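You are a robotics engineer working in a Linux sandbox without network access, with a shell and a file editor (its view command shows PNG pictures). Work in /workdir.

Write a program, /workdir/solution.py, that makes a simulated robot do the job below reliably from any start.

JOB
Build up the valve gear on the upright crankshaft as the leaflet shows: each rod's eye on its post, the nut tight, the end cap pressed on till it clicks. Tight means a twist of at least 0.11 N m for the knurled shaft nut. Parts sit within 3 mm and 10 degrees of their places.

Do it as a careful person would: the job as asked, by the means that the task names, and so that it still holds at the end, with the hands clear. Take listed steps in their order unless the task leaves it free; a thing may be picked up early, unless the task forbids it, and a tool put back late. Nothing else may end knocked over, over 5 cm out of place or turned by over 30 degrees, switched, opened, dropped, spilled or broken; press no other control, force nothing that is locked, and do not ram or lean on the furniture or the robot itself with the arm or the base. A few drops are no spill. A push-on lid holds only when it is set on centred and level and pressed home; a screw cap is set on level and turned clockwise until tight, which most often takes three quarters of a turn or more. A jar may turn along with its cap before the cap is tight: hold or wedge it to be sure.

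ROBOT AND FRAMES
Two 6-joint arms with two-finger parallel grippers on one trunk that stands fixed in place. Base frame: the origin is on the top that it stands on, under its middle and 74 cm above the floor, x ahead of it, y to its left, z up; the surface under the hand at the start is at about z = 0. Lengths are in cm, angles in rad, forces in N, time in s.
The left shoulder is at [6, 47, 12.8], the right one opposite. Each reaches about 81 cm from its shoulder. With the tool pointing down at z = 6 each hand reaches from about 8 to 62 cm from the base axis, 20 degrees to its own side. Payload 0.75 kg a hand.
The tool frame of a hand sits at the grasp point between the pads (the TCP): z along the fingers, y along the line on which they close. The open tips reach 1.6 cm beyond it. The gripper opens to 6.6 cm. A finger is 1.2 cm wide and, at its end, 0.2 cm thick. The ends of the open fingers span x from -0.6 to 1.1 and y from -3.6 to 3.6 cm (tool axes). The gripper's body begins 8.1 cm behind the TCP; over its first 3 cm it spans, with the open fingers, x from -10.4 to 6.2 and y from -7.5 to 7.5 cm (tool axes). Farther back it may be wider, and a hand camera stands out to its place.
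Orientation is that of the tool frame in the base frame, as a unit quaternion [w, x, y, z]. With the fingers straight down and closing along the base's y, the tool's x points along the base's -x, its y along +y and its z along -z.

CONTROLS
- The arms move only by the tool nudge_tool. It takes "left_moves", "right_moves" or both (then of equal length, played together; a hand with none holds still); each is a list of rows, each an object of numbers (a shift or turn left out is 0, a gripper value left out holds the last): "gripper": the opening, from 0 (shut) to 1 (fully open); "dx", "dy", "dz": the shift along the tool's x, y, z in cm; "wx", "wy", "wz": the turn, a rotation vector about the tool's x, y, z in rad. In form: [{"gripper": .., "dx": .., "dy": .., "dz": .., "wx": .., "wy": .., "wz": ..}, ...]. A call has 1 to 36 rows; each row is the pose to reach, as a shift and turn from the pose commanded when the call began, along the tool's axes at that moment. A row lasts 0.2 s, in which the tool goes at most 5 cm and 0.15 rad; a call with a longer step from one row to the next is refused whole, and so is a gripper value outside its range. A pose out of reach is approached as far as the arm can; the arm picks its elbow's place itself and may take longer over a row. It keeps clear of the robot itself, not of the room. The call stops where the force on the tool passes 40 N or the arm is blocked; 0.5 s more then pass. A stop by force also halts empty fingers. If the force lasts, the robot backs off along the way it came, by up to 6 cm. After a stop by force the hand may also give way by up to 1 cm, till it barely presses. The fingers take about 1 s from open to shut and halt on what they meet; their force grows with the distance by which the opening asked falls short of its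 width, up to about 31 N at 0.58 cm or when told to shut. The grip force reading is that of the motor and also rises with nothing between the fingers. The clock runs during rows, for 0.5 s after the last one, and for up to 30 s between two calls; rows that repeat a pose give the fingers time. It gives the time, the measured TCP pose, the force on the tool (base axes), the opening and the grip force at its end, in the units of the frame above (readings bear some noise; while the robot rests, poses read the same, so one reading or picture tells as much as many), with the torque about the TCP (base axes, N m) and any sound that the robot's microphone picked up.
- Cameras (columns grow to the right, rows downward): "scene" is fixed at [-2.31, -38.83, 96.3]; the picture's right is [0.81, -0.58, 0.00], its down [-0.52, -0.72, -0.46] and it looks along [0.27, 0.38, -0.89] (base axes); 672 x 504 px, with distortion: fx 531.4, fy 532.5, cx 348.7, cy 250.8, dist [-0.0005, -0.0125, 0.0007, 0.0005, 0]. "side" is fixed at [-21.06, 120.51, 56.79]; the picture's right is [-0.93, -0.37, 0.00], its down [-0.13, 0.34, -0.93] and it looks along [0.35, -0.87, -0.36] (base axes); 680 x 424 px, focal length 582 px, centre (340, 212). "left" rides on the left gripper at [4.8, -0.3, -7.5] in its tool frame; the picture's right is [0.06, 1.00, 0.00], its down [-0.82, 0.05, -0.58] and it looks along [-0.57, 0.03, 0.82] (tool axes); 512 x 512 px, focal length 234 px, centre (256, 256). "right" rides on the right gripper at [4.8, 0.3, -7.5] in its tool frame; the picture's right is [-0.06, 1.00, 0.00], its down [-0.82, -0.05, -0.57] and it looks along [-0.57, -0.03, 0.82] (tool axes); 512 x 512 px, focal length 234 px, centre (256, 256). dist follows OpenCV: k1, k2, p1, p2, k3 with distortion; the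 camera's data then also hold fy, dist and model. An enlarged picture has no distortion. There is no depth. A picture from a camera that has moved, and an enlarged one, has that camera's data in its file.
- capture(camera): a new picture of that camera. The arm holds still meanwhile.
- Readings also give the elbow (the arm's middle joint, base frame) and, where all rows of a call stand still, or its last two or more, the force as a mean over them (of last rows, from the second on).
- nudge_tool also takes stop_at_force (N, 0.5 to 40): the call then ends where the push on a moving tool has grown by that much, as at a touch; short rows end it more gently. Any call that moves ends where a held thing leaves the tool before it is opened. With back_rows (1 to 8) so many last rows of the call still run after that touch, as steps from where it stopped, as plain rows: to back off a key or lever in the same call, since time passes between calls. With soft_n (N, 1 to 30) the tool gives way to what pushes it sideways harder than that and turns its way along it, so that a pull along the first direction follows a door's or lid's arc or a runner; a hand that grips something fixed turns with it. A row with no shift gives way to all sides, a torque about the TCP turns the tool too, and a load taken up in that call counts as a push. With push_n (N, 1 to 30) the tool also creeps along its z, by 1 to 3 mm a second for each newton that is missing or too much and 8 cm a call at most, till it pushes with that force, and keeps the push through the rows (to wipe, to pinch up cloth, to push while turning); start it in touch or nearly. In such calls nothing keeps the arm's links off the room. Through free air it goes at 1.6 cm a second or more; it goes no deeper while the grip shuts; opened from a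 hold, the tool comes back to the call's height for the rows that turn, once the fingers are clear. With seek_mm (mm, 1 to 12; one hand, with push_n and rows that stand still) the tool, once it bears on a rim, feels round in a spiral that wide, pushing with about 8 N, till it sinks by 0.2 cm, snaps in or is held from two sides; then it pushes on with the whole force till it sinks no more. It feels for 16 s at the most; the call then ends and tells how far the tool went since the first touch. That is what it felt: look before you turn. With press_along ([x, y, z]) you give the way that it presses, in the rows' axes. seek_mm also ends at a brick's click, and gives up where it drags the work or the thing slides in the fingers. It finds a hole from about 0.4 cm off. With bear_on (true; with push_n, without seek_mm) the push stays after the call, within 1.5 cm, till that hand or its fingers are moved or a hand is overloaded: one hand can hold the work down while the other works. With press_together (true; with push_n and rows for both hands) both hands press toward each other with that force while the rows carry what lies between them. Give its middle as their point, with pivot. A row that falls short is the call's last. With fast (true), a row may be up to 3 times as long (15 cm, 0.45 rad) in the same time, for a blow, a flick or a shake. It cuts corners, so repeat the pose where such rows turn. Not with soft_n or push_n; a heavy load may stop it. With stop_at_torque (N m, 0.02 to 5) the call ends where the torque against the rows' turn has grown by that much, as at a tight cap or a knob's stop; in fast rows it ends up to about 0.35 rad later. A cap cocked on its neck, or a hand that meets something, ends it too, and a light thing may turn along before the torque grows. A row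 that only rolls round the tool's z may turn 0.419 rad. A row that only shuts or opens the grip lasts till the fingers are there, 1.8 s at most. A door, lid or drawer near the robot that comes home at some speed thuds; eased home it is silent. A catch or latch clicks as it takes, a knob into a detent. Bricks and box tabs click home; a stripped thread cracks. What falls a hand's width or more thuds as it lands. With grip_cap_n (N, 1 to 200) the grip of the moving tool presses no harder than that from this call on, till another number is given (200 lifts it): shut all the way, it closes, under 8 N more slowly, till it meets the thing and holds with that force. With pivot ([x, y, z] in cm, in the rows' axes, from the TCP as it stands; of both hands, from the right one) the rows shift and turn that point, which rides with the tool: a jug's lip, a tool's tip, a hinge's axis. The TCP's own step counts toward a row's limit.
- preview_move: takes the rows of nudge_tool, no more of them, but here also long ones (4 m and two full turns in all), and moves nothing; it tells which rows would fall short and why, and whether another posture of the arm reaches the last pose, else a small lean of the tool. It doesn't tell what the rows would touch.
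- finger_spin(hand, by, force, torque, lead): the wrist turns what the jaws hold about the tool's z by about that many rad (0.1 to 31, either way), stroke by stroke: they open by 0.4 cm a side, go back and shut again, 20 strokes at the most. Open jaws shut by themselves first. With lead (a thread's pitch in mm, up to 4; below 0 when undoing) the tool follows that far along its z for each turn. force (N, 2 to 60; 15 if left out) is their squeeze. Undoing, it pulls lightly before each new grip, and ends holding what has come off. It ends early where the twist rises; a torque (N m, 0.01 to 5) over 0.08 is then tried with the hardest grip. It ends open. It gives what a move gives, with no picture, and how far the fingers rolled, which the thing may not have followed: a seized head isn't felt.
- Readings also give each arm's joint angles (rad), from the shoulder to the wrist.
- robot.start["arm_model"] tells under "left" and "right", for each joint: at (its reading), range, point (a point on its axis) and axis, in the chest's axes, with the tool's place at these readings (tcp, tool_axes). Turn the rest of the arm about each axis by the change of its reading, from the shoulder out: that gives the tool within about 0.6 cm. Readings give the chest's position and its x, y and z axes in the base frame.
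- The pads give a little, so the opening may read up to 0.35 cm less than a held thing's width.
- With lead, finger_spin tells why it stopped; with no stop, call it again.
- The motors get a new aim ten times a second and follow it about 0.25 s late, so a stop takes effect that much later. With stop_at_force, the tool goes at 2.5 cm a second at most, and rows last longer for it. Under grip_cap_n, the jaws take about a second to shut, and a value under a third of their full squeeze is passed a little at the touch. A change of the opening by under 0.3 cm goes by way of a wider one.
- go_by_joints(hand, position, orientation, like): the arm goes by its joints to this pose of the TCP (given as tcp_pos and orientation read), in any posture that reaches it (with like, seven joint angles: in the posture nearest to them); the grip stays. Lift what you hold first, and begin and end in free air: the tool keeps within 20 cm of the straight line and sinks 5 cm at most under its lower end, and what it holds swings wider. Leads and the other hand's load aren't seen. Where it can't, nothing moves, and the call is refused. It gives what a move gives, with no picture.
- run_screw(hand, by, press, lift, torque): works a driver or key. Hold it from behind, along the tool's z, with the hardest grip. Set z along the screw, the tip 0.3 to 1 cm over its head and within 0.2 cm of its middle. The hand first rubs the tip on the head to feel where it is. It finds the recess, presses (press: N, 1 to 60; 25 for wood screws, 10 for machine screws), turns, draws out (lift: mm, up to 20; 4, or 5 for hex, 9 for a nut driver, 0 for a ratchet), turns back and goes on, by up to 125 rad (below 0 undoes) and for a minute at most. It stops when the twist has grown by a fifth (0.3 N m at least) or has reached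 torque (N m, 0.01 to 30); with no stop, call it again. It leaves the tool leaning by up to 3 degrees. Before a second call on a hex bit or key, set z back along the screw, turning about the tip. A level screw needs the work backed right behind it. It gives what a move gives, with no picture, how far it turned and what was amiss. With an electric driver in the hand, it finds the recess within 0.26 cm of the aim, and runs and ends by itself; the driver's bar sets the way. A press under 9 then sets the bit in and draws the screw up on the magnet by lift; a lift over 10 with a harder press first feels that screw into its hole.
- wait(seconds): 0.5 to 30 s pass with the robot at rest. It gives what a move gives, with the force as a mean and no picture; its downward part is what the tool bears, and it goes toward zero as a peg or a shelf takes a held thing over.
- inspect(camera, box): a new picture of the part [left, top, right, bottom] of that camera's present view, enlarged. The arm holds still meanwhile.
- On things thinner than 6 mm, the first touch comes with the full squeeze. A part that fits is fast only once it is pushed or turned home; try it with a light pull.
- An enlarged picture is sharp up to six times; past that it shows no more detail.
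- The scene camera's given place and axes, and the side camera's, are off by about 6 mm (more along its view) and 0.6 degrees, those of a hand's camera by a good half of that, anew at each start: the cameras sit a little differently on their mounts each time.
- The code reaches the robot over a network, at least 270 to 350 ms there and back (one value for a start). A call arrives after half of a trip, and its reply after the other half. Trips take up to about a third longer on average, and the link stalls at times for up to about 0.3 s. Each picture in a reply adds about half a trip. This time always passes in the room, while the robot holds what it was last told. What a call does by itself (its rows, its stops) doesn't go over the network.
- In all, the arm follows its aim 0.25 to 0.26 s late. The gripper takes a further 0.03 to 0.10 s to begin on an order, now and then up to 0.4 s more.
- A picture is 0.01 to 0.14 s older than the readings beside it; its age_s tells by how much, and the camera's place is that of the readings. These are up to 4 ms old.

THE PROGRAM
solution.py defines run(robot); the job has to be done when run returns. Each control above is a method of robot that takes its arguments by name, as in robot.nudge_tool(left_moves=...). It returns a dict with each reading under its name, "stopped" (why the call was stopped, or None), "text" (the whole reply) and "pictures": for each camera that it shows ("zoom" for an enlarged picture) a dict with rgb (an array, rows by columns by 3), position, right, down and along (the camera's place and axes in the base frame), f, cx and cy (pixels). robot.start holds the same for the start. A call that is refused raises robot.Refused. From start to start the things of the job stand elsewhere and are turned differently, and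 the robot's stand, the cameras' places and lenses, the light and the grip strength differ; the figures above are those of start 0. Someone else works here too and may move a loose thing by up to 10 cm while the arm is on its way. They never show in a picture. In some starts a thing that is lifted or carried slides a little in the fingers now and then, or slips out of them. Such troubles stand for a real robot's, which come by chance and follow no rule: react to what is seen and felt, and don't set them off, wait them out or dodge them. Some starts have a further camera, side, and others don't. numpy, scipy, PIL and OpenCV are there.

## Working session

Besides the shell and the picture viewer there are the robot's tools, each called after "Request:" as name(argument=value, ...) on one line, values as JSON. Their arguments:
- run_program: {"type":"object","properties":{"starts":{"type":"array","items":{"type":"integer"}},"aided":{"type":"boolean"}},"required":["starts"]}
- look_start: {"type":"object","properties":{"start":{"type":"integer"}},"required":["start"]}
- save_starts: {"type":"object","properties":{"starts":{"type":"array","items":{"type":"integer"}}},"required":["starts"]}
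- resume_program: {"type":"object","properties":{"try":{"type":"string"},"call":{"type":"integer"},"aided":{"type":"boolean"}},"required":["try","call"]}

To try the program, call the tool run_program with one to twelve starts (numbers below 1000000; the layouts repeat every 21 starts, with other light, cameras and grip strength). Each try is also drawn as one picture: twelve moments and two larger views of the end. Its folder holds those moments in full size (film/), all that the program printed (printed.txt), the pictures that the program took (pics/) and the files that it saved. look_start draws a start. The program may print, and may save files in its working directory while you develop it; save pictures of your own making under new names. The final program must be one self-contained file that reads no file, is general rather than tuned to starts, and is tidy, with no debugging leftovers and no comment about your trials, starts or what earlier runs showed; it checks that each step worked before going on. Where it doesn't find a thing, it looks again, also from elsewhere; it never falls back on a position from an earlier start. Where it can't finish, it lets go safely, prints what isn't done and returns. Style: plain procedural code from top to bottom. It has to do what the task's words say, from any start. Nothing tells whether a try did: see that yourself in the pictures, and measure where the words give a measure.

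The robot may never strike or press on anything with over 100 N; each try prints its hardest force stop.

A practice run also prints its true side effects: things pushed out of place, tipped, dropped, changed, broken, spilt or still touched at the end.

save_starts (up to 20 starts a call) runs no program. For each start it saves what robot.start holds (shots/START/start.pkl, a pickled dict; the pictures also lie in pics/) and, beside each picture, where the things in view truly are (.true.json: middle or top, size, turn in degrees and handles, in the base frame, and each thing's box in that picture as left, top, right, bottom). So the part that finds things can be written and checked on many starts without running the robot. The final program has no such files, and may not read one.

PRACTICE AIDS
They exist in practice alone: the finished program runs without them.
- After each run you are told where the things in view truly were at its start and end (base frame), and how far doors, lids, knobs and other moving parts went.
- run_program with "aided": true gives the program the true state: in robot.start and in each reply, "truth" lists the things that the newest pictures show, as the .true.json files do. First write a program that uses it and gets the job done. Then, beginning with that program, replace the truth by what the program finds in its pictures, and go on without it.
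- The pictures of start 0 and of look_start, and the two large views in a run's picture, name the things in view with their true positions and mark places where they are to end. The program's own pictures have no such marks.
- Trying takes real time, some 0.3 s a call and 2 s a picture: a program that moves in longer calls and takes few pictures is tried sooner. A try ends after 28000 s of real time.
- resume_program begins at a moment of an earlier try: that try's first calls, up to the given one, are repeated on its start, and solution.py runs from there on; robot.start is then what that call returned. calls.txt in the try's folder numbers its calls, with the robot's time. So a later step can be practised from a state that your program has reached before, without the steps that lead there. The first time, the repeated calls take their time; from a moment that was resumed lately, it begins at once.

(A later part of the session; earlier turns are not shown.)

```bash
cd /workdir; wc -l dev/src/*.py; cat dev/src/a_geometry.py dev/src/b_arm.py
```

```text
    83 dev/src/a_geometry.py
   230 dev/src/b_arm.py
   220 dev/src/c_edges.py
   182 dev/src/d_models.py
   142 dev/src/e_travel.py
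   202 dev/src/f_calibrate.py
   322 dev/src/g_survey.py
   366 dev/src/h_handle.py
   216 dev/src/j_assemble.py
   158 dev/src/k_main.py
  2121 total
from itertools import islice

import numpy as np
import cv2
from numpy.linalg import inv, norm
from scipy import fft, ndimage
from scipy.spatial import cKDTree
from scipy.spatial.transform import Rotation

HANDS = ("left", "right")
UP, HEAD_DOWN = np.array([0.0, 0.0, 1.0]), np.diag([1.0, -1, -1])
state = {}


class Trouble(Exception):
    """A step that could not be done."""


class Missing(Trouble):
    """A part that a search of the whole table did not turn up."""


# ---------------------------------------------------------------- geometry

def turn(vector):
    return cv2.Rodrigues(np.array(vector, float))[0]


def angles(R):
    return Rotation.from_matrix(R).as_rotvec()


def pose(place=(0, 0, 0), R=np.eye(3)):
    T = np.eye(4)
    T[:3, :3], T[:3, 3] = R, place
    return T


def about_z(a):
    c, s = np.cos(a), np.sin(a)
    return np.array([[c, -s, 0], [s, c, 0], [0, 0, 1]])


def about_y(a):
    c, s = np.cos(a), np.sin(a)
    return np.array([[c, 0, s], [0, 1, 0], [-s, 0, c]])


def upright(x, y, z, yaw=0.0):
    return pose((x, y, z), about_z(yaw))


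def to_vector(T):
    return np.r_[T[:3, 3], angles(T[:3, :3])]


def to_pose(vector):
    return pose(vector[:3], turn(vector[3:]))


def apply(T, points):
    return np.asarray(points, float) @ T[:3, :3].T + T[:3, 3]


def shifted(T, shift):
    return pose(shift) @ T


def heading(T):
    return np.arctan2(T[1, 0], T[0, 0])


def tilt(T):
    return np.arccos(np.clip(T[2, 2], -1, 1))


def wrap(a):
    return (a + np.pi) % (2 * np.pi) - np.pi


def between(A, B, t):
    return pose(A[:3, 3] + t * (B[:3, 3] - A[:3, 3]), A[:3, :3] @ turn(t * angles(A[:3, :3].T @ B[:3, :3])))


# ---------------------------------------------------------------- the arms

SIDE = {"left": 1, "right": -1}
SHOULDER = {hand: np.array([6.0, 47.0 * SIDE[hand], 12.8]) for hand in HANDS}
UPPER_ARM, ELBOW_SET, FOREARM, WRIST_TO_TCP = np.hypot(30, 6), np.arctan2(6, 30), 30.0, 19.97
JOINT_LOW = np.array([-2.9, -1.7, 0.45, -1.5, 0.2, -2.93])
JOINT_HIGH = np.array([2.9, 1.1, 2.98, 1.5, 2.08, 2.93])
FRICTION = np.array([1.7, 11, 7.7, 4, 4.7, 4]) / 1000
SAG = np.array([0, 14.4, 7.9, 0, 0, 0]) / 1000
MOUNT = {"left": to_pose([4.78, -0.294, -7.37, -0.4899, -0.4606, 1.4596]),
         "right": to_pose([4.80, 0.297, -7.37, -0.4682, -0.4977, 1.5748])}
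TIP = 1.6
PINCH = np.array([0.3, 0, 1.55])
FULL_OPENING = 6.6


def links(hand, q):
    """Tool pose, elbow and wrist at the joint angles q."""
    s = SIDE[hand]
    R = about_z(-s * q[0]) @ about_y(q[1])
    elbow = SHOULDER[hand] + R @ [6, 0, 30]
    R = R @ about_y(q[2])
    wrist = elbow + R[:, 2] * FOREARM
    R = R @ about_z(-s * q[3]) @ about_y(q[4]) @ about_z(-s * q[5])
    return pose(wrist + R[:, 2] * WRIST_TO_TCP, R), elbow, wrist


def joints(hand, T):
    """Joint angles for a tool pose, with the elbow up; the arm is straight where it falls short."""
    s = SIDE[hand]
    w = T[:3, 3] - T[:3, 2] * WRIST_TO_TCP - SHOULDER[hand]
    waist = np.arctan2(w[1], w[0])
    bend = np.arccos(np.clip((w @ w - UPPER_ARM ** 2 - FOREARM ** 2) / (2 * UPPER_ARM * FOREARM), -1, 1))
    lift = np.arctan2(norm(w[:2]), w[2]) - np.arctan2(FOREARM * np.sin(bend), UPPER_ARM + FOREARM * np.cos(bend))
    M = (about_z(waist) @ about_y(lift + bend)).T @ T[:3, :3]
    return np.array([-s * waist, lift - ELBOW_SET, bend + ELBOW_SET, -s * np.arctan2(M[1, 2], M[0, 2]),
                     np.arccos(np.clip(M[2, 2], -1, 1)), -s * np.arctan2(M[2, 1], -M[2, 0])])


def solve(hand, T):
    """The joint readings at which the tool truly has the pose T, or None if it is out of reach."""
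    true = joints(hand, T)
    q = true - state[hand]["errors"][:6]
    if true[2] < ELBOW_SET + 0.1 or (q < JOINT_LOW).any() or (q > JOINT_HIGH).any():
        return None
    return q


def tool_pose(hand, q=None):
    return links(hand, (state[hand]["q"] if q is None else q) + state[hand]["errors"][:6])[0]


def camera_mount(hand):
    return to_pose(state[hand]["errors"][6:]) @ MOUNT[hand]


def camera_pose(hand, q=None):
    return tool_pose(hand, q) @ camera_mount(hand)


def outward(hand, point):
    way = np.r_[np.asarray(point, float)[:2] - SHOULDER[hand][:2], 0]
    return way / norm(way)


def hand_down(hand, place, yaw, lean=0.0):
    """Fingers down, the camera's side toward yaw, the tips swung away from the shoulder by lean."""
    swing = turn(lean * np.cross(outward(hand, place), UP))
    return pose(place, swing @ about_z(yaw) @ HEAD_DOWN)


def take_readings(reply):
    state["reply"] = reply
    state["clicked"] |= any(sound in str(reply.get("heard")) for sound in ("snap", "click"))
    for hand in HANDS:
        w, x, y, z = reply[hand + "_orientation"]
        T = pose(reply[hand + "_tcp_pos"], Rotation.from_quat([x, y, z, w]).as_matrix())
        state[hand].update(read=T, q=joints(hand, T), width=reply[hand + "_grip_width"])


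def begin(robot):
    state.clear()
    state.update(robot=robot, built=0, sightings=[], clutter=np.zeros((0, 2)), loose=[], hunches=[], doubted=[], shunned=[],
                 leads=[], mishap=False, carrier=None, turned=0.0, clicked=False, dice=np.random.default_rng(1))
    for hand in HANDS:
        state[hand] = {"errors": np.zeros(12), "sag": SAG.copy(), "holds": None, "held": np.eye(4), "opening": FULL_OPENING,
                       "shut": False, "adrift": False, "bias": np.zeros(3),
                       "lens": {key: robot.start["pictures"][hand][key] for key in ("f", "cx", "cy")}}
    take_readings(robot.start)
    for hand in HANDS:
        state[hand].update(aim=state[hand]["q"], first=state[hand]["q"])


def relaxed(hand):
    """The aim at which no joint leans against its friction."""
    return state[hand]["q"] - state[hand]["sag"]


def check_stop(hand):
    """Ends the step if a move was cut short or the arm met something; the robot's aim is then no longer the one noted here."""
    why = state["reply"]["stopped"] or next((key for key in state["reply"] if "out of reach" in key or "leant on" in key), None)
    state[hand]["adrift"] = bool(why)
    if why:
        state[hand]["aim"] = relaxed(hand)
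        raise Trouble("the %s arm was stopped: %s" % (hand, why))


def command(hand, aims, opening=None, **options):
    """Plays joint aims as rows."""
    arm = state[hand]
    arm["shut"] = arm["shut"] if opening is None else opening == 0
    while aims:
        batch, aims = aims[:36], aims[36:]
        origin = inv(links(hand, arm["aim"])[0])
        rows = [dict(zip(("dx", "dy", "dz", "wx", "wy", "wz"), to_vector(origin @ links(hand, q)[0]).tolist()))
                for q in batch]
        if opening is not None:
            rows[0]["gripper"] = float(np.clip(opening / FULL_OPENING, 0, 1))
        reply = state["robot"].nudge_tool(**{hand + "_moves": rows}, **options)
        take_readings(reply)
        arm["aim"] = batch[-1]
        check_stop(hand)


def subdivide(hand, path, speed):
    """Cuts a joint path into steps that one row each can make."""
    out = []
    for a, b in zip(path, path[1:]):
        marks = [links(hand, a + (b - a) * t)[0] for t in np.linspace(0, 1, 9)]
        steps = np.array([to_vector(inv(A) @ B) for A, B in zip(marks, marks[1:])])
        count = int(np.ceil(8 * max(norm(steps[:, :3], axis=1).max() / speed, norm(steps[:, 3:], axis=1).max() / 0.14)))
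        out += [a + (b - a) * (i + 1) / max(count, 1) for i in range(max(count, 1))]
    return out


def follow(hand, path, speed=4.5, opening=None, free=True, rest=1, **options):
    """Moves through joint readings; each joint is aimed past its goal by what friction and sag will hold back."""
    arm = state[hand]
    start, last, way, aims = arm["q"], arm["q"], np.zeros(6), [arm["aim"]]
    for q in path:
        moving = abs(q - last) > 0.001
        way, last = np.where(moving, np.sign(q - last), way), np.where(moving, q, last)
        if len(aims) == 1:
            aims.append(relaxed(hand) + way * FRICTION)
        aims.append(last - arm["sag"] + way * FRICTION)
    command(hand, subdivide(hand, aims, speed) + aims[-1:] * rest, opening, **options)
    if free:
        arm["sag"] = np.clip(arm["sag"] + 0.3 * (abs(last - start) > 0.012) * (arm["q"] - last), SAG - 0.02, SAG + 0.02)


def swing(hand, q):
    """Goes joint by joint to the readings q."""
    arm = state[hand]
    aim = np.clip(q - arm["sag"] + np.sign(q - arm["q"]) * FRICTION, JOINT_LOW - 0.03, JOINT_HIGH + 0.03)
    T = links(hand, aim)[0]
    try:
        take_readings(state["robot"].go_by_joints(hand=hand, position=T[:3, 3].tolist(), like=np.insert(aim, 2, 0).tolist(),
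                                                  orientation=np.roll(Rotation.from_matrix(T[:3, :3]).as_quat(), 1).tolist()))
    except state["robot"].Refused as refusal:
        print('REFUSED',refusal)
        follow(hand, [q])
    else:
        arm["aim"] = aim
        check_stop(hand)


def straight(hand, start, goal, step=2.0):
    """Joint readings along the straight way between two tool poses, or None if that way is out of reach."""
    change = to_vector(inv(start) @ goal)
    count = int(np.ceil(max(norm(change[:3]) / step, norm(change[3:]) / 0.13, 1)))
    path = [solve(hand, between(start, goal, (i + 1) / count)) for i in range(count)]
    if path[-1] is None or sum(q is None for q in path) > 2:
        return None
    path = [q for q in path if q is not None]
    return None if any(abs(a[5] - b[5]) > 1 for a, b in zip([joints(hand, start)] + path, path)) else path


def slide(hand, goal, speed=2.0, **options):
    path = straight(hand, tool_pose(hand), goal, speed * 0.7)
    if path is None:
        raise Trouble("a place is out of reach")
    follow(hand, path, speed, **options)


def trimmed(hand, goal, held):
    """Joint readings that bring what rides on the tool to the place and heading of goal, by shoulder and wrist alone."""
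    def miss(q):
        T = tool_pose(hand, q) @ held
        return np.r_[(T - goal)[:3, 3], wrap(heading(T) - heading(goal))]

    q, free = state[hand]["q"].copy(), [1, 3, 4, 5]
    for _ in range(3):
        J = np.array([(miss(q + 1e-5 * np.eye(6)[i]) - miss(q)) / 1e-5 for i in free]).T
        q[free] -= np.linalg.solve(J, miss(q))
    return q


def home_in(hand, goal, held, across, height, yaw, tries=6):
    """Corrects, joint by joint, what is off by more than these tolerances; a joint that sticks is aimed farther."""
    more, tolerance = np.zeros(6), np.array([1, height / 42, 1, across / 21, across / 21, yaw])
    for _ in range(tries):
        now = state[hand]["q"]
        miss = trimmed(hand, goal, held) - now
        miss[abs(miss) < tolerance] = 0
        if not miss.any():
            break
        more = np.where(more * miss > 0, more, 0)
        follow(hand, [now + miss + more], 1.0, free=False)
        more += 0.004 * np.sign(miss) * (abs(state[hand]["q"] - now) < 0.5 * abs(miss))


def roll(hand, by, step=0.4, **options):
    """Turns the tool about its z, clockwise from above, as far as the wrist allows; returns how far."""
    arm, sign = state[hand], -SIDE[hand]
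    before = arm["q"][5]
    by = sign * (np.clip(arm["aim"][5] + sign * by, JOINT_LOW[5] + 0.05, JOINT_HIGH[5] - 0.05) - arm["aim"][5])
    rows = [{"wz": float(a)} for a in np.linspace(0, by, int(abs(by) / step) + 2)[1:]]
    take_readings(state["robot"].nudge_tool(**{hand + "_moves": rows}, **options))
    arm["aim"] = arm["aim"] + sign * by * np.eye(6)[5]
    check_stop(hand)
    return sign * (arm["q"][5] - before)


def twist(hand):
    return -state[hand]["read"][:3, 2] @ state["reply"][hand + "_torque"]


def grip(hand, opening, rows=2, **options):
    command(hand, [relaxed(hand)] * rows, opening, **options)
```

```bash
cd /workdir; cat dev/src/h_handle.py
```

```text
# ---------------------------------------------------------------- picking up and putting down

HOVER = 5.0
OVER_STUD = STUD_TOP + 1.9
PITCH_RANGE = (-0.71, 0.8)


def is_tumbled(name, T):
    """Whether a round part is tipped too far to be gripped where it is when upright."""
    return name in TUMBLED and tilt(T) > 0.8


def opening_for(name, T=np.eye(4)):
    """How far the fingers open for a part; for a tumbled one, wide enough for its flange."""
    return min((2 * PARTS[name]["radius"] if is_tumbled(name, T) else PARTS[name]["width"]) + 1.0, FULL_OPENING)


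def held_pose(hand, q=None):
    return tool_pose(hand, q) @ state[hand]["held"]


def at_height(T, z):
    return shifted(T, UP * (z - T[2, 3]))


def eased(hand, T, held, most=0.16):
    """Joint readings that hold a part at T, tipped away from the shoulder no more than the arm's reach requires."""
    for lean in np.arange(0, most + 0.001, 0.02):
        R = turn(lean * np.cross(outward(hand, T[:3, 3]), UP))
        q = solve(hand, pose(T[:3, 3], R @ T[:3, :3]) @ inv(held))
        if q is not None:
            return q
    return None


def delivery(hand, index, held):
    """The pose in which the hand can set a part that it holds this way on its seat, or None."""
    name, seat = STEPS[index]
    seat = state["stand"] @ seat
    if not PARTS[name]["keyed"]:
        way = -outward(hand, seat[:3, 3])
        seat = seat @ upright(0, 0, 0, np.arctan2(way[1], way[0]) - heading(seat @ inv(held)))
    rod = PARTS[name]["length"] > 0
    level_from = seat[2, 3] + 2 if rod else max(seat[2, 3], SHOULDER_TOP) + 0.5
    path = [eased(hand, seat, held, 0), eased(hand, at_height(seat, level_from), held, 0.04),
            eased(hand, at_height(seat, OVER_STUD), held)]
    if any(q is None or abs(q[5]) > JOINT_HIGH[5] - 0.08 for q in path) or rod and held[0, 0] < 0:
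        return None
    return seat


def column_is_clear(hand, T, opening):
    """Whether the tool can go straight between T and its hovering place above."""
    path = []
    for rise in (HOVER, HOVER / 2, 0, -0.4):
        path.append(solve(hand, shifted(T, UP * rise)))
        if path[-1] is None or abs(path[-1][5]) > JOINT_HIGH[5] - 0.04 or abs(path[-1][5] - path[0][5]) > 1:
            return False
    return all(clearance(hand, q, opening) > 0.6 for q in path[:3])


def pitched(yaw, pitch):
    """The hand's orientation with the camera's side toward yaw and lowered by pitch."""
    return about_z(yaw) @ about_y(pitch) @ HEAD_DOWN


def levelling_pitch(held):
    """The hand's pitch at which a part that it holds this way is upright."""
    return np.arctan2(-held[0, 2], -held[2, 2])


def pinch_point(name, T):
    """Where the fingertips close on a part; on a tumbled one, under the middle of its widest disc that is off the floor."""
    if not is_tumbled(name, T):
        return apply(T, (*PARTS[name]["centre"], PARTS[name]["tips"]))
    floor = lowest_point(name, T)
    discs = [(shape[2], apply(T, (*shape[:2], (low + high) / 2))) for shape, low, high, _ in TUMBLED[name]["solids"]]
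    point = max(discs, key=lambda d: (d[1][2] > floor + 0.4, d[0]))[1]
    return np.r_[point[:2], max(point[2] - 0.55, floor + 0.3)]


def grasp_pose(point, R, opening):
    """A leaning hand pinches near the lower corner of its pads, high enough for both fingertips to clear the table."""
    corner = 0.7 * np.clip(R[2, 0], -0.55, 0.55)
    rise = (0.46 - abs(corner)) * abs(R[2, 0]) + max(0, (opening / 2 + 0.1) * abs(R[2, 1]) - 0.2)
    return pose(point + UP * rise - R @ (PINCH - (corner, 0, 0)), R)


def finger_gaps(goal, opening, points):
    """How far points lie from the open fingers and the space between them."""
    x, y, z = (apply(inv(goal), points) - PINCH).T
    return np.max([abs(x) - 0.46 + 0.3 * z, abs(y) - opening / 2 - 0.4 + 0.44 * z, z], axis=0)


def grips(hand, item, level_only=False):
    """Tool poses in which the hand can take a loose part, each with its cost, the best first."""
    name, T = item["name"], item["pose"]
    point, opening, found = pinch_point(name, T), opening_for(name, T), []
    others = [outline_points(other["name"], other["pose"]) for other in state["loose"] if not overlap(other, item)]
    solid = np.vstack([item.get("rims", np.zeros((0, 3))), *others])
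    solid = solid[norm(solid - point, axis=1) < 7]
    vague = state["clutter"][norm(state["clutter"] - point[:2], axis=1) < 6]
    vague = vague[gap_to_part(name, T, vague) > 0.35]
    vague = np.c_[vague, np.full(len(vague), point[2] + 0.4)]
    inward = np.angle(-outward(hand, point)[:2] @ [1, 1j])
    yaws = heading(T) + np.array([0, np.pi]) if PARTS[name]["length"] else inward + np.radians(np.arange(0, 360, 6))
    turns = [(pitched(yaw, 0), along) for yaw in yaws for along in (0, -0.2, 0.2)]
    if not level_only:
        turns += [(hand_down(hand, point, yaw, lean)[:3, :3], 0) for lean in np.arange(-5, 5) * 0.15 if lean for yaw in yaws]
        turns += [(pitched(yaw, pitch), 0) for pitch in (-0.7, -0.6, -0.45, -0.25, 0.25, 0.45, 0.6, 0.7) for yaw in yaws]
    back = shifted(tool_pose(hand), -UP * HOVER)
    for R, along in turns:
        if max(abs(R[2, 1]), abs(R[:, 1] @ T[:3, 2])) * PARTS[name]["width"] > 0.6:
            continue
        goal = grasp_pose(point + along * R[:, 0], R, opening)
        gap = finger_gaps(goal, opening, solid).min(initial=1)
        cost = 6 / (1 + np.exp((gap - 0.1) / 0.08)) + 4 * max(-gap, 0) + 2 * abs(along)
        cost += np.exp(-(np.maximum(finger_gaps(goal, opening, vague), 0) / 0.3) ** 2).sum() / (45 if item["sure"] else 15)
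        cost += sum(4 * (old[:3, 1] @ R[:, 1]) ** 8 for old in state["shunned"] if norm((old - goal)[:2, 3]) < 2)
        pitch = levelling_pitch(R.T @ T[:3, :3])
        cost += 3 * np.arccos(min(-R[2, 2], 1)) + 8 * abs(pitch - np.clip(pitch, *PITCH_RANGE)) + 10 * abs(R[:, 1] @ T[:3, 2])
        cost += 0.15 * abs(wrap(heading(R) - inward))
        cost -= 0.5 * item.get("looks", 0) * (norm((back - goal)[:3, 3]) < 3 and np.trace(back[:3, :3].T @ R) > 2.98)
        found.append((cost, goal))
    return ((cost, goal) for cost, goal in sorted(found, key=lambda f: f[0]) if column_is_clear(hand, goal, opening))


def direct_grips(item, index):
    """For each hand that can take a part straight to its seat, the cost and tool pose of its best grip."""
    for hand in HANDS if item["name"] == STEPS[index][0] and tilt(item["pose"]) == 0 else ():
        far = norm((state["stand"][:3, 3] - SHOULDER[hand])[:2])
        for cost, goal in grips(hand, item, True) if far < 59 else ():
            if delivery(hand, index, inv(goal) @ item["pose"]) is not None:
                yield cost + 0.25 * max(far - 50, 0), hand, goal
                break


def best_grip(item, index):
    """The hand and tool pose for taking a loose part, and whether it can go straight to its seat so held; or None."""
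    found = [(*option, True) for option in direct_grips(item, index)]
    found += [(cost + 3, hand, goal, False) for hand in HANDS for cost, goal in islice(grips(hand, item), 1)]
    return min(found, key=lambda f: f[0])[1:] if found else None


def rod_slope(picture, camera, covered, name, T):
    """The pose of a rod near T that may lie with one end, or both, on something."""
    slopes = ((0, 0), (0, -0.17), (0, -0.33), (1.2, 0), (1.2, 0.17), (2.0, 0.28))
    guesses = [upright(*T[:2, 3], floor_under(T[:3, 3])[2] + rise, heading(T)) @ pose(R=about_y(slope)) for rise, slope in slopes]
    fits = [measure(picture, camera, name, guess, 2.0, np.radians([-4, 0, 4]), (0.3, 0.3, 0.3, 0.1, 0.1, 0.1), covered)[0]
            for guess in guesses]
    return max(fits, key=lambda T: likeness(picture, camera, name, T, covered))


def closer_sighting(picture, camera, covered, item):
    """Measures a loose part in a picture from close by; returns the new sighting, or None if it is not there.
    Once something has gone amiss, the part may lie in any posture."""
    name, T, is_rod = item["name"], item["pose"], PARTS[item["name"]]["length"] > 0
    if state["mishap"] and not is_rod:
        T, share = posture_of(picture, camera, covered, name, floor_under(middle(name, T)), max(2.0, 1.2 * PARTS[name]["radius"]))
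        note('posture',name,picture,inv(camera)@T,share,'%.2f'%tilt(T),model=TUMBLED[name],covered=covered)
        if tilt(T) > 0.12:
            share -= 0.15 * (not has_own_colour(picture, camera, name, T))
            return {"name": name, "pose": T, "score": share + 0.2, "sure": True} if share > PARTS[name]["least"] - 0.12 else None
        T = pose(middle(name, T) - middle(name, np.eye(4)))
    prior, turns = (0.3, 0.3, 0.3, 0.01, 0.01, 0.1), np.radians(np.arange(0, 360, 4 if is_rod else 10))
    T = measure(picture, camera, name, T, 2.0, turns, prior, covered)[0]
    if state["mishap"] and is_rod:
        T = rod_slope(picture, camera, covered, name, T)
    if name in SHEAVES:
        other = named_by_flat(picture, camera, {"name": name, "pose": T})
        name = other["name"]
        T = measure(picture, camera, name, other["pose"], 0.3, [0], prior, covered)[0]
    match = likeness(picture, camera, name, T, covered)
    note('look',name,picture,inv(camera)@T,match,to_vector(inv(item["pose"])@T),covered=covered)
    T = T if is_rod and tilt(T) > 0.07 else upright(*T[:3, 3], heading(T))
    return {"name": name, "pose": T, "score": match + PARTS[name]["lead"], "sure": True} if match > 0.42 else None


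def give_up(item):
    forget(item)
    state["doubted"].append(item)


def look_at_part(hand, item):
    """Puts a sighting from close by in place of an earlier one, and returns it; None if the part is not there."""
    name, camera, covered = item["name"], camera_pose(hand), behind_work(hand)
    centre, half = middle(name, item["pose"]), min(PARTS[name]["radius"] + 2.2, 5)
    picture = photograph(hand, np.vstack([around(centre, half), outline_points(name, item["pose"])]), 1.05)
    note_clutter(picture, camera, covered, centre, half + 1)
    seen = closer_sighting(picture, camera, covered, item)
    if seen is None:
        print('GONE',name,centre,item['score'])
        give_up(item)
        if item["score"] > 0.55:
            plan_search(centre)
        return None
    forget(item)
    seen["looks"] = item.get("looks", 0) + 1
    if name in TUMBLED:
        seen["rims"] = np.vstack([item.get("rims", np.zeros((0, 3))), rims_beside(picture, camera, covered, seen["name"], seen["pose"])])
    state["loose"] = [other for other in state["loose"] if not overlap(other, seen)] + [seen]
    state["hunches"] = [other for other in state["hunches"] if other["name"] != seen["name"]]
    return seen


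def look_at_held(hand, on_stand=False):
    """Measures how the part sits in the fingers and notes it. Returns whether it is seen there."""
    name, guess, camera = state[hand]["holds"], held_pose(hand), camera_pose(hand)
    picture, covered = photograph(hand, outline_points(name, guess), 1.25), behind_fingers(hand)
    if on_stand:
        covered = behind(bare_stand(), inv(camera) @ state["stand"], covered)
    turns = np.radians(np.arange(-20, 21, 4) if on_stand or PARTS[name]["length"] else np.arange(0, 360, 10))
    T, score = measure(picture, camera, name, guess, 0.8, turns, (0.3, 0.3, 0.3, 0.1, 0.1, 0.1), covered)
    note('held',name,picture,inv(camera)@T,score,to_vector(inv(guess)@T),covered=covered)
    if score > PARTS[name]["least"]:
        state[hand]["held"] = inv(tool_pose(hand)) @ T
    return score > PARTS[name]["least"]


def fingers_hold(hand, name, tumbled=False):
    if tumbled:
        return any(-0.35 < state[hand]["width"] - 2 * shape[2] < 0.03 for shape, *_ in TUMBLED[name]["solids"])
    return -0.35 < state[hand]["width"] - PARTS[name]["width"] < 0.12


def reach_down(hand, goal, level):
    """Lowers the open fingers to a grasp, keeping the point level in its place; returns whether they get all the way."""
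    slide(hand, shifted(goal, UP * 1.7), opening=state[hand]["opening"])
    home_in(hand, shifted(level, UP * 1.7), inv(goal) @ level, 0.2, 0.6, 0.06)
    for height in (0.7, 0):
        slide(hand, shifted(goal, UP * height), 1.0)
        if (tool_pose(hand) - goal)[2, 3] > height + 0.3 and state["reply"][hand + "_ft_force"][2] > 12:
            return False
    home_in(hand, level, inv(goal) @ level, 0.12, 0.12, 0.03, 4)
    return (tool_pose(hand) - goal)[2, 3] < 0.3


def take(hand, item, goal):
    """Grips a loose part and lifts it; returns whether the grip is as planned. Where the fingertips land on something
    a second time, the part may be lying on that, and they close just above it."""
    name, T, item["looks"] = item["name"], item["pose"], 0
    again = any(norm((old - goal)[:2, 3]) < 2 for old in state["shunned"])
    state[hand]["opening"] = opening_for(name, T)
    state["shunned"].append(goal)
    down = reach_down(hand, goal, upright(*pinch_point(name, T)))
    print('at grasp',(tool_pose(hand)-goal)[:3,3],down)
    if not (down or again):
        raise Trouble("a fingertip lands on something beside the %s" % name)
    if not down:
        slide(hand, shifted(tool_pose(hand), UP * 0.1), 0.5, free=False)
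    grip(hand, 0)
    print('width',state[hand]['width'],state['reply'][hand+'_grasp_force'])
    forget(item)
    if not fingers_hold(hand, name, is_tumbled(name, T)):
        state["doubted"] += [item] * (down and state[hand]["width"] > 0.9)
        plan_search(middle(name, T))
        raise Trouble("the fingers did not close on the %s" % name)
    state["shunned"].pop()
    state[hand].update(holds=name, held=inv(goal if down else between(goal, tool_pose(hand), 0.5)) @ T)
    state["clutter"] = state["clutter"][gap_to_part(name, T, state["clutter"]) > 0.6]
    slide(hand, shifted(goal, UP * HOVER))
    return down


def open_fingers(hand):
    state[hand]["holds"] = None
    grip(hand, max(state[hand]["opening"], state[hand]["width"] + 0.6), grip_cap_n=200)


def free_spots(shape):
    """Poses on the bare table or a tray's floor that leave room round these points (x, y), the roomiest and handiest first."""
    taken = cKDTree(np.vstack([state["clutter"], apply(state["stand"], grid(np.arange(-5, 8), np.arange(-9, 10), [0]))[:, :2],
                               *[outline_points(item["name"], item["pose"])[:, :2] for item in state["loose"]]]))
    spots = [upright(x, y, 0, yaw) for x, y, yaw in grid(np.arange(10, 47, 2.0), np.arange(-36, 37, 2.0), np.arange(12) * np.pi / 6)]
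    rooms = [taken.query(np.vstack([apply(T, shape), T[:3, 3]])[:, :2], distance_upper_bound=3)[0].min() for T in spots]
    costs = [np.hypot(T[0, 3] - 14, T[1, 3]) / 10 - min(room, 2.5) for T, room in zip(spots, rooms)]
    return [spots[i] for i in np.argsort(costs) if rooms[i] > 0.8]


def release_pose(hand):
    """The tool pose over the origin that holds its part on the table, as nearly upright as the hand's body allows."""
    name, held = state[hand]["holds"], state[hand]["held"]
    T = pose(R=pitched(0, np.clip(levelling_pitch(held), *PITCH_RANGE)))
    lowest = min(lowest_point(name, T @ held), apply(T, PINCH)[2] - 0.2 - 0.2 * abs(T[2, 0]))
    return shifted(T, -np.r_[middle(name, T @ held)[:2], lowest])


def toppling_poses(release, held):
    """Tool poses that draw a part standing on its edge back and down, so that it turns upright between the fingertips,
    and the grasp from the other side by which one that stays on its side can be turned further."""
    way, sink = np.sign(levelling_pitch(held)), apply(release, PINCH)[2] - 0.4
    return ([shifted(release, (way * back, 0, -min(depth, sink))) for back, depth in ((0.8, 0.35), (1.6, 0.7), (2.4, 1.4))],
            [grasp_pose(np.array([way * 1.5, 0, 0.4]), pitched(0, -0.7 * way), 0)])


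def set_down(hand, index):
    """Puts the held part where a hand can take it on to its seat.
    One that the hand cannot turn upright is stood on its edge and, lightly held, toppled the rest of the way."""
    name, opening = state[hand]["holds"], state[hand]["opening"]
    stays = abs(levelling_pitch(state[hand]["held"])) < 0.75 and look_at_held(hand)
    release, held = release_pose(hand), state[hand]["held"]
    drawn, regrasp = toppling_poses(release, held) if name in TUMBLED and tilt(release @ held) > 0.3 else ([], [])
    shape = [p for T in (release, *drawn) for p in (*outline_points(name, T @ held), *apply(T, finger_points(opening)[::8]))]
    for spot in free_spots(np.array(shape)):
        goal, T = spot @ release, spot @ release @ held
        landed = {"name": name, "pose": upright(*T[:2, 3], 0.2, heading(T)), "score": 2, "sure": True, "stray": True}
        if (all(column_is_clear(hand, spot @ end, opening) for end in (release, *drawn[-1:], *regrasp))
                and (not stays or any(direct_grips(landed, index)))
                and route(hand, state[hand]["q"], solve(hand, shifted(goal, UP * HOVER)))):
            break
    else:
        raise Trouble("there is no free place for the %s" % name)
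    travel(hand, solve(hand, shifted(goal, UP * HOVER)))
    slide(hand, shifted(goal, UP * 1.2), free=False)
    slide(hand, shifted(goal, -UP * 0.35), 0.8, free=False)
    print('set down',name,'%.2f %.2f'%(levelling_pitch(held),tilt(T)),goal[:3,3],(tool_pose(hand)-goal)[:3,3],stays)
    if (tool_pose(hand) - goal)[2, 3] > 0.9:
        state["clutter"] = np.vstack([state["clutter"], outline_points(name, T)[:, :2]])
        raise Trouble("something lies where the %s was to go" % name)
    state[hand]["holds"] = None
    if stays:
        state["loose"].append(landed)
    else:
        plan_search(spot[:3, 3])
    for end in drawn:
        slide(hand, spot @ end, 0.6, free=False, grip_cap_n=4)
        print('drawn',(tool_pose(hand)-spot@end)[:3,3],state['reply'][hand+'_ft_force'],state[hand]['width'],state['reply'][hand+'_grasp_force'],where(name))
    open_fingers(hand)
    slide(hand, shifted(spot @ (release, *drawn)[-1], UP * HOVER))


def hover_over(index):
    """Brings a hand over the part of a step and measures it.
    Returns the sighting, the hand, its grasp and whether that leads straight to the seat."""
    name, item = STEPS[index][0], None
    for _ in range(25):
        seen = item is not None and may_be(item, name)
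        item = item if seen else find(name)
        choice = best_grip(item, index)
        if choice is None:
            print('UNREACHABLE',item['name'],item['pose'][:3,3])
            give_up(item)
            item = None
            continue
        hand, goal, _ = choice
        change = to_vector(inv(tool_pose(hand)) @ shifted(goal, UP * HOVER))
        if seen and norm(change[:3]) < 3 and norm(change[3:]) < 0.5:
            return item, *choice
        make_way(hand)
        if state[hand]["width"] < min(opening_for(name, item["pose"]) + 2, FULL_OPENING) - 0.3:
            grip(hand, FULL_OPENING)
        travel(hand, solve(hand, shifted(goal, UP * HOVER)))
        item = look_at_part(hand, item)
    raise Trouble("there is no way to take the %s" % name)


def fetch(index):
    """Takes up the part of a step so that it can be put on; returns the hand that holds it."""
    for _ in range(8):
        item, hand, goal, direct = hover_over(index)
        print('take',item['name'],hand,'direct',direct,item['pose'][:3,3],'tilt %.2f lean %.2f'%(tilt(item['pose']),np.arccos(-goal[2,2])),'gap %.2f'%finger_gaps(goal,opening_for(item['name'],item['pose']),item.get('rims',np.zeros((0,3)))).min(initial=1),where(item['name']) if state['mishap'] else '')
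        if take(hand, item, goal) and direct:
            return hand
        set_down(hand, index)
    raise Trouble("the %s cannot be brought within reach" % STEPS[index][0])
```

```bash
cd /workdir; cat dev/src/j_assemble.py dev/src/k_main.py
```

```text
# ---------------------------------------------------------------- putting the parts on

FEEL_ROUND = [(0, 0, 0)] * 2 + [(r * np.cos(a), r * np.sin(a), 0) for r in (0.16, 0.3) for a in np.radians([0, 120, 240, 60, 180, 300])]
LOWEST_TIPS, LOWEST_ROD = STUD_TOP - 9.3, STUD_TOP - 10.05
THREAD_TOP, PITCH, FREE_TURN, TIGHT = 18.2, 0.125, 26.0, 0.16


def carry(hand, goal, speed=0.8, **options):
    """Moves the held part straight to goal."""
    start = held_pose(hand)
    count = int(norm((goal - start)[:3, 3]) / speed) + 1
    path = [eased(hand, between(start, goal, (i + 1) / count), state[hand]["held"], 0.24) for i in range(count)]
    if any(q is None for q in path):
        raise Trouble("a place on the stand is out of reach")
    follow(hand, path, 1.5 * speed, **options)


def peck(hand, goal, depth, tolerance):
    """Aims the wrist so that the part will pass through goal, then lowers it by the shoulder to depth below that."""
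    held = state[hand]["held"]
    home_in(hand, goal, held, tolerance, np.inf, 0.2 * tolerance, 8)
    q = state[hand]["q"].copy()
    q[1] = trimmed(hand, shifted(goal, -UP * depth), held)[1]
    follow(hand, [q], 0.35, free=False)


def pass_edge(hand, seat, edge, through, tolerance):
    """Lowers the held part past the height of an edge to the height through, feeling round if it is held up."""
    seen = True
    for offset in FEEL_ROUND:
        goal = shifted(at_height(seat, edge), state[hand]["bias"] + offset)
        carry(hand, shifted(goal, UP * 0.5))
        peck(hand, goal, edge - through + 0.5, tolerance)
        if through <= held_pose(hand)[2, 3] < edge - 0.15:
            carry(hand, at_height(held_pose(hand), through - 0.5), 0.4, free=False)
        print('peck',edge,np.array(offset),(held_pose(hand)-at_height(seat,0))[:3,3],state['reply'][hand+'_ft_force'])
        if held_pose(hand)[2, 3] < through:
            return
        carry(hand, at_height(held_pose(hand), edge + 0.6))
        seen_before, seen = seen, look_at_held(hand, True)
        if not (seen or seen_before) or tilt(held_pose(hand)) > 0.25:
            break
    raise Trouble("the %s does not go on" % state[hand]["holds"])


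def lower_to(hand, seat, z):
    """Slides the held part down the shaft to the height z."""
    while held_pose(hand)[2, 3] > z + 0.45:
        height = max(z, held_pose(hand)[2, 3] - 3)
        carry(hand, shifted(at_height(seat, height), state[hand]["bias"]), free=False)
        if held_pose(hand)[2, 3] > height + 1.0:
            raise Trouble("the %s jams on the way down" % state[hand]["holds"])
        if height == z:
            break


def push_till_click(hand, seat):
    for z in np.arange(seat[2, 3] - 0.3, seat[2, 3] - 3.5, -0.3):
        if state["clicked"] or state["reply"][hand + "_ft_force"][2] > 28:
            break
        carry(hand, shifted(at_height(seat, z), state[hand]["bias"]), 0.3, free=False)
        print('push',(held_pose(hand)-seat)[:3,3],state['reply'][hand+'_ft_force'],state['reply'].get('heard'))


def is_seated(name, T, seat):
    """Whether a part at T is down on its seat; the nut may also be anywhere on the thread."""
    turned, above = abs(wrap(heading(T) - heading(seat))) * PARTS[name]["keyed"], (T - seat)[2, 3]
    highest = THREAD_TOP - seat[2, 3] if name == "nut" else 0
    return norm((T - seat)[:2, 3]) < 0.3 and -0.35 < above < highest + 0.35 and tilt(T) < (0.06 if PARTS[name]["length"] else 0.12) and turned < 0.15


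def look_at_seat(hand, name, seat):
    """Makes sure that a part that has been let go is on its seat, and learns from it just where the shaft is."""
    camera = camera_pose(hand)
    picture = photograph(hand, outline_points(name, seat), 1.3)
    covered = behind(bare_stand(), inv(camera) @ state["stand"], behind_fingers(hand))
    T, score = measure(picture, camera, name, seat, 0.5, np.radians([-4, 0, 4]), (0.2, 0.2, 0.3, 0.03, 0.03, 0.1), covered)
    note('seat',name,picture,inv(camera)@T,score,to_vector(inv(seat)@T),covered=covered)
    if score < PARTS[name]["least"] or not is_seated(name, T, seat):
        raise Trouble("the %s is not on its seat" % name)
    state[hand]["bias"] += 0.4 * ((T - seat)[:3, 3] * [1, 1, 0] - state[hand]["bias"])


def withdraw(hand):
    """Raises the hand over the top of the stud."""
    carry(hand, at_height(held_pose(hand), OVER_STUD), 2.0)


def stand_has_moved(hand):
    """Looks whether the stand is still in its place, and notes the new one if it is not."""
    picture, camera, covered = photograph(hand), camera_pose(hand), behind_hand(hand)
    for shift in [(0, 0, 0), *ring(0, 0, 0.8, 0, 1)[0]]:
        T, score, _ = fit([picture], built_stand(), inv(camera) @ shifted(state["stand"], shift), 5, 0.15,
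                          (0.3, 0.3, 0.3, 0.003, 0.003, 0.03), covered)
        note('stand','',picture,T,score,to_vector(inv(state["stand"])@camera@T@pose(UP*17))-[0,0,17,0,0,0],model=built_stand(),covered=covered)
        if score > 0.72:
            break
    score, T = (score, camera @ T) if score > 0.72 else search_stand(picture, camera, covered)
    stand = upright(*apply(T, UP * SHOULDER_TOP)[:2], 0, heading(T))
    if score < 0.72 or norm((stand - state["stand"])[:2, 3]) < 0.5 and abs(wrap(heading(stand) - heading(state["stand"]))) < 0.04:
        return False
    print('STAND MOVED',score,stand[:3,3],heading(stand))
    state["stand"] = stand
    for either in HANDS:
        state[either]["bias"] = np.zeros(3)
    return True


def seat_for(hand, index):
    seat = delivery(hand, index, state[hand]["held"])
    if seat is None:
        raise Trouble("the %s cannot be put on as it sits in the fingers" % STEPS[index][0])
    return seat


def bring_over_stud(hand, index):
    state["carrier"] = hand, state[hand]["held"]
    for _ in range(3):
        travel(hand, eased(hand, at_height(seat_for(hand, index), OVER_STUD), state[hand]["held"]))
        if not look_at_held(hand):
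            raise Trouble("the %s is not seen in the fingers" % STEPS[index][0])
        if not stand_has_moved(hand):
            break
    return seat_for(hand, index)


def slip_on(hand, index):
    """Puts the held part on the shaft, takes it down to its seat, or the nut to the thread, and lets go."""
    name, seat = STEPS[index][0], bring_over_stud(hand, index)
    rest = at_height(seat, THREAD_TOP) if name == "nut" else seat
    z, state["clicked"] = rest[2, 3], False
    if PARTS[name]["length"]:
        carry(hand, shifted(at_height(seat, z + 2.2), state[hand]["bias"]), 1.5)
        look_at_held(hand, True)
        pass_edge(hand, seat, z + PIN_LENGTH, z + 0.65, 0.05)
        lowest = max(z, LOWEST_ROD)
    else:
        pass_edge(hand, seat, STUD_TOP, STUD_TOP - 0.4, 0.06 if name == "cap" else 0.1)
        if z < SHOULDER_TOP:
            pass_edge(hand, seat, SHOULDER_TOP, SHOULDER_TOP - 0.4, 0.06)
        lowest = max(z, LOWEST_TIPS - PARTS[name]["tips"])
    lower_to(hand, seat, lowest)
    if name == "cap":
        push_till_click(hand, seat)
    elif lowest == z:
        carry(hand, shifted(rest, state[hand]["bias"] - UP * 0.6), 0.4, free=False, rest=2)
    print('bottom',(held_pose(hand)-seat)[:3,3],state['reply'][hand+'_ft_force'])
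    state["lost"] = seat[:3, 3]
    open_fingers(hand)
    look_at_seat(hand, name, rest)


def on_axis(hand, z):
    """The pose of a round part on the shaft at the height z, turned as the hand is."""
    return upright(*(state["stand"][:3, 3] + state[hand]["bias"])[:2], z, heading(held_pose(hand)))


def grip_nut(hand, seat):
    """Winds the open hand back and shuts it on the nut, with the wrist's axis on the stud."""
    z = max(seat[2, 3], THREAD_TOP - state["turned"] * PITCH / (2 * np.pi))
    grip(hand, 3.3)
    if held_pose(hand)[2, 3] > z + 0.8:
        carry(hand, on_axis(hand, z))
    home_in(hand, on_axis(hand, z), state[hand]["held"], 0.15, 0.4, 1)
    roll(hand, -6)
    home_in(hand, on_axis(hand, z), state[hand]["held"], 0.07, 0.15, 1)
    grip(hand, 0)
    if not fingers_hold(hand, "nut"):
        raise Trouble("the fingers did not close on the nut")
    carry(hand, shifted(held_pose(hand), -UP * 0.1), 0.3, free=False)


def stroke(hand):
    """Turns the nut as far as the wrist goes: at once while it runs free, then step by step. Returns whether it is tight."""
    if state["turned"] < FREE_TURN:
        before, state["turned"] = state["turned"], FREE_TURN
        state["turned"] = before + roll(hand, 6, 0.3, stop_at_torque=0.15)
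        print('stroke %.1f %.3f'%(state['turned'],twist(hand)),(held_pose(hand)-state['stand'])[:3,3])
        return False
    twists, start = [0.0] * 5, held_pose(hand)
    while -SIDE[hand] * state[hand]["aim"][5] < JOINT_HIGH[5] - 0.1 and norm((held_pose(hand) - start)[:2, 3]) < 0.3:
        state["turned"] += roll(hand, 0.1 if max(twists[-2:]) > 0.12 else 0.25)
        twists.append(twist(hand))
        if np.mean(twists[-5:]) > TIGHT:
            print('tight %.1f'%state['turned'],np.array(twists[5:]).round(2),(held_pose(hand)-state['stand'])[:3,3])
            return True
    print('steps %.1f'%state['turned'],np.array(twists[5:]).round(2),(held_pose(hand)-state['stand'])[:3,3])
    return False


def tighten(hand, seat):
    state[hand]["held"] = pose(UP * (PINCH[2] + PARTS["nut"]["tips"]), HEAD_DOWN)
    for _ in range(14):
        grip_nut(hand, seat)
        if stroke(hand):
            grip(hand, opening_for("nut"))
            roll(hand, SIDE[hand] * state[hand]["q"][5])
            look_at_seat(hand, "nut", seat)
            return
    raise Trouble("the nut does not come tight")


def press_home(hand, seat):
    """Presses the cap with the shut fingertips."""
    withdraw(hand)
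    grip(hand, 0)
    state[hand]["held"] = pose(PINCH + UP * PARTS["cap"]["height"], HEAD_DOWN)
    carry(hand, on_axis(hand, seat[2, 3] + 0.8))
    home_in(hand, on_axis(hand, seat[2, 3] + 0.8), state[hand]["held"], 0.07, 0.3, 1)
    push_till_click(hand, on_axis(hand, seat[2, 3]))
    carry(hand, on_axis(hand, seat[2, 3] + 0.8))
    grip(hand, FULL_OPENING)
    look_at_seat(hand, "cap", seat)
    if not state["clicked"]:
        raise Trouble("the cap does not click")

# ---------------------------------------------------------------- setting things right after a mishap

def near_shaft(place, reach):
    return place is not None and norm((place - state["stand"][:3, 3])[:2]) < reach


def lift_clear(hand):
    """Notes whether the part has gone from the fingers, and raises the hand straight off the work."""
    arm = state[hand]
    if arm["adrift"]:
        swing(hand, arm["q"])
    if arm["holds"]:
        grip(hand, 0, 6)
        if arm["width"] < min(PARTS[arm["holds"]]["width"] - 0.4, 2 * SHAFT_RADIUS + 0.05):
            print('LOST',arm['holds'],held_pose(hand)[:3,3],arm['width'],where(arm['holds']))
            arm["holds"] = None
            plan_search(held_pose(hand)[:3, 3])
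    if arm["shut"] and not arm["holds"]:
        open_fingers(hand)
    T = tool_pose(hand)
    if near_shaft(T[:3, 3], 4.5) and SHAFT_FOOT < T[2, 3] < OVER_STUD + 1:
        withdraw(hand)
    elif T[2, 3] < HOVER + 1:
        follow(hand, straight(hand, T, shifted(T, UP * 4)) or [arm["q"]], 2.0)


def free_hands(index):
    """Gets both hands clear of the work, and empty."""
    for hand in HANDS:
        lift_clear(hand)
        if state[hand]["holds"]:
            set_down(hand, index)


def look_over_stand(index):
    """Brings the empty hand that last carried a part to the stand back over it, and checks the stand's place."""
    hand, held = state["carrier"]
    state[hand]["held"] = held
    make_way(hand)
    grip(hand, FULL_OPENING)
    travel(hand, eased(hand, at_height(seat_for(hand, index), OVER_STUD), state[hand]["held"]))
    stand_has_moved(hand)
    return hand


def look_on_shaft(hand, index):
    """The pose of a step's part if it hangs or sits anywhere on the shaft, else None."""
    name, seat, camera = STEPS[index][0], state["stand"] @ STEPS[index][1], camera_pose(hand)
    guesses = [at_height(seat, z) for z in (seat[2, 3], seat[2, 3] + 1, SHOULDER_TOP, STUD_TOP) if z >= seat[2, 3]]
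    picture = photograph(hand, np.vstack([outline_points(name, T) for T in guesses]), 1.3)
    covered, found = behind(built_stand(), inv(camera) @ state["stand"], behind_fingers(hand)), []
    is_rod = PARTS[name]["length"] > 0
    turns = np.radians(np.arange(-60, 61, 4) if is_rod else np.arange(0, 360, 5))
    for guess in guesses:
        found.append(measure(picture, camera, name, guess, 1.0, turns, (0.3, 0.3, 0.3, 0.08, 0.08, 0.1), covered, is_rod))
    T, match = max(found, key=lambda f: f[1])
    note('shaft',name,picture,inv(camera)@T,match,(to_vector(inv(seat)@T),[round(float(f[1]),2) for f in found],where(name)),covered=covered)
    return T if match > 0.64 else None


def take_off(hand, name, T):
    """Takes a part that sits badly on the shaft and lifts it off again."""
    T = upright(*T[:2, 3], max(T[2, 3], LOWEST_ROD), heading(T))
    if not PARTS[name]["length"]:
        state[hand]["held"] = inv(grasp_pose(pinch_point(name, T), pitched(heading(tool_pose(hand)), 0), 0)) @ T
    state[hand]["opening"] = opening_for(name)
    grip(hand, opening_for(name))
    carry(hand, at_height(T, OVER_STUD))
    carry(hand, T, 1.5)
    home_in(hand, T, state[hand]["held"], 0.1, 0.12, 0.03, 4)
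    grip(hand, 0)
    if not fingers_hold(hand, name):
        raise Trouble("the fingers did not close on the %s" % name)
    state[hand]["holds"], state["lost"] = name, None
    withdraw(hand)


# ---------------------------------------------------------------- the job

def get_ready():
    """Finds the stand and the leaflet, learns the arms' errors and looks over the table."""
    find_stand()
    find_leaflet()
    for hand, views in zip(HANDS[::1 if state["stand"][1, 3] > 0 else -1], (6, 5)):
        calibrate(hand, views)
    find_leaflet()
    print('stand',state['stand'][:3,3],heading(state['stand']))
    for place in table_places():
        overlook(place)
    print('loose',[(i['name'],round(float(i['score']),2)) for i in state['loose']])


def try_step(index):
    """Does a step from wherever an earlier attempt has left it."""
    name, T = STEPS[index][0], None
    if state["carrier"]:
        hand = look_over_stand(index)
        if near_shaft(state["lost"], 6):
            T = look_on_shaft(hand, index)
            plan_search(state["lost"])
    if T is None:
        state.update(carrier=None, lost=None)
        hand = fetch(index)
        slip_on(hand, index)
    elif not is_seated(name, T, state["stand"] @ STEPS[index][1]):
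        take_off(hand, name, T)
        slip_on(hand, index)
    if name == "nut":
        tighten(hand, state["stand"] @ STEPS[index][1])
    if name == "cap" and not state["clicked"]:
        press_home(hand, state["stand"] @ STEPS[index][1])
    withdraw(hand)


def do_step(index, attempts=10):
    state["carrier"] = None
    plan_search()
    for attempt in range(attempts):
        try:
            if attempt:
                state["mishap"] = True
                free_hands(index)
            return try_step(index)
        except (Trouble, state["robot"].Refused) as trouble:
            print('TROUBLE',trouble)
            if attempt == attempts - 1 or isinstance(trouble, Missing):
                raise


def let_go():
    """Puts down what the hands hold, as well as can be."""
    for _ in range(3):
        try:
            return free_hands(state["built"])
        except (Trouble, state["robot"].Refused):
            continue


def run(robot):
    begin(robot)
    try:
        get_ready()
        for index in range(len(STEPS)):
            save('step%d'%index)
            do_step(index)
            state["built"] += 1
            print('DONE',index,STEPS[index][0])
    except (Trouble, robot.Refused) as trouble:
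        print("Not done, because %s: %s." % (trouble, ", ".join(parts_left())))
        if "leaflet" not in state:
            return
        let_go()
    for hand in HANDS:
        try:
            park(hand)
        except (Trouble, robot.Refused) as trouble:
            print("The %s hand is not parked, because %s." % (hand, trouble))
```

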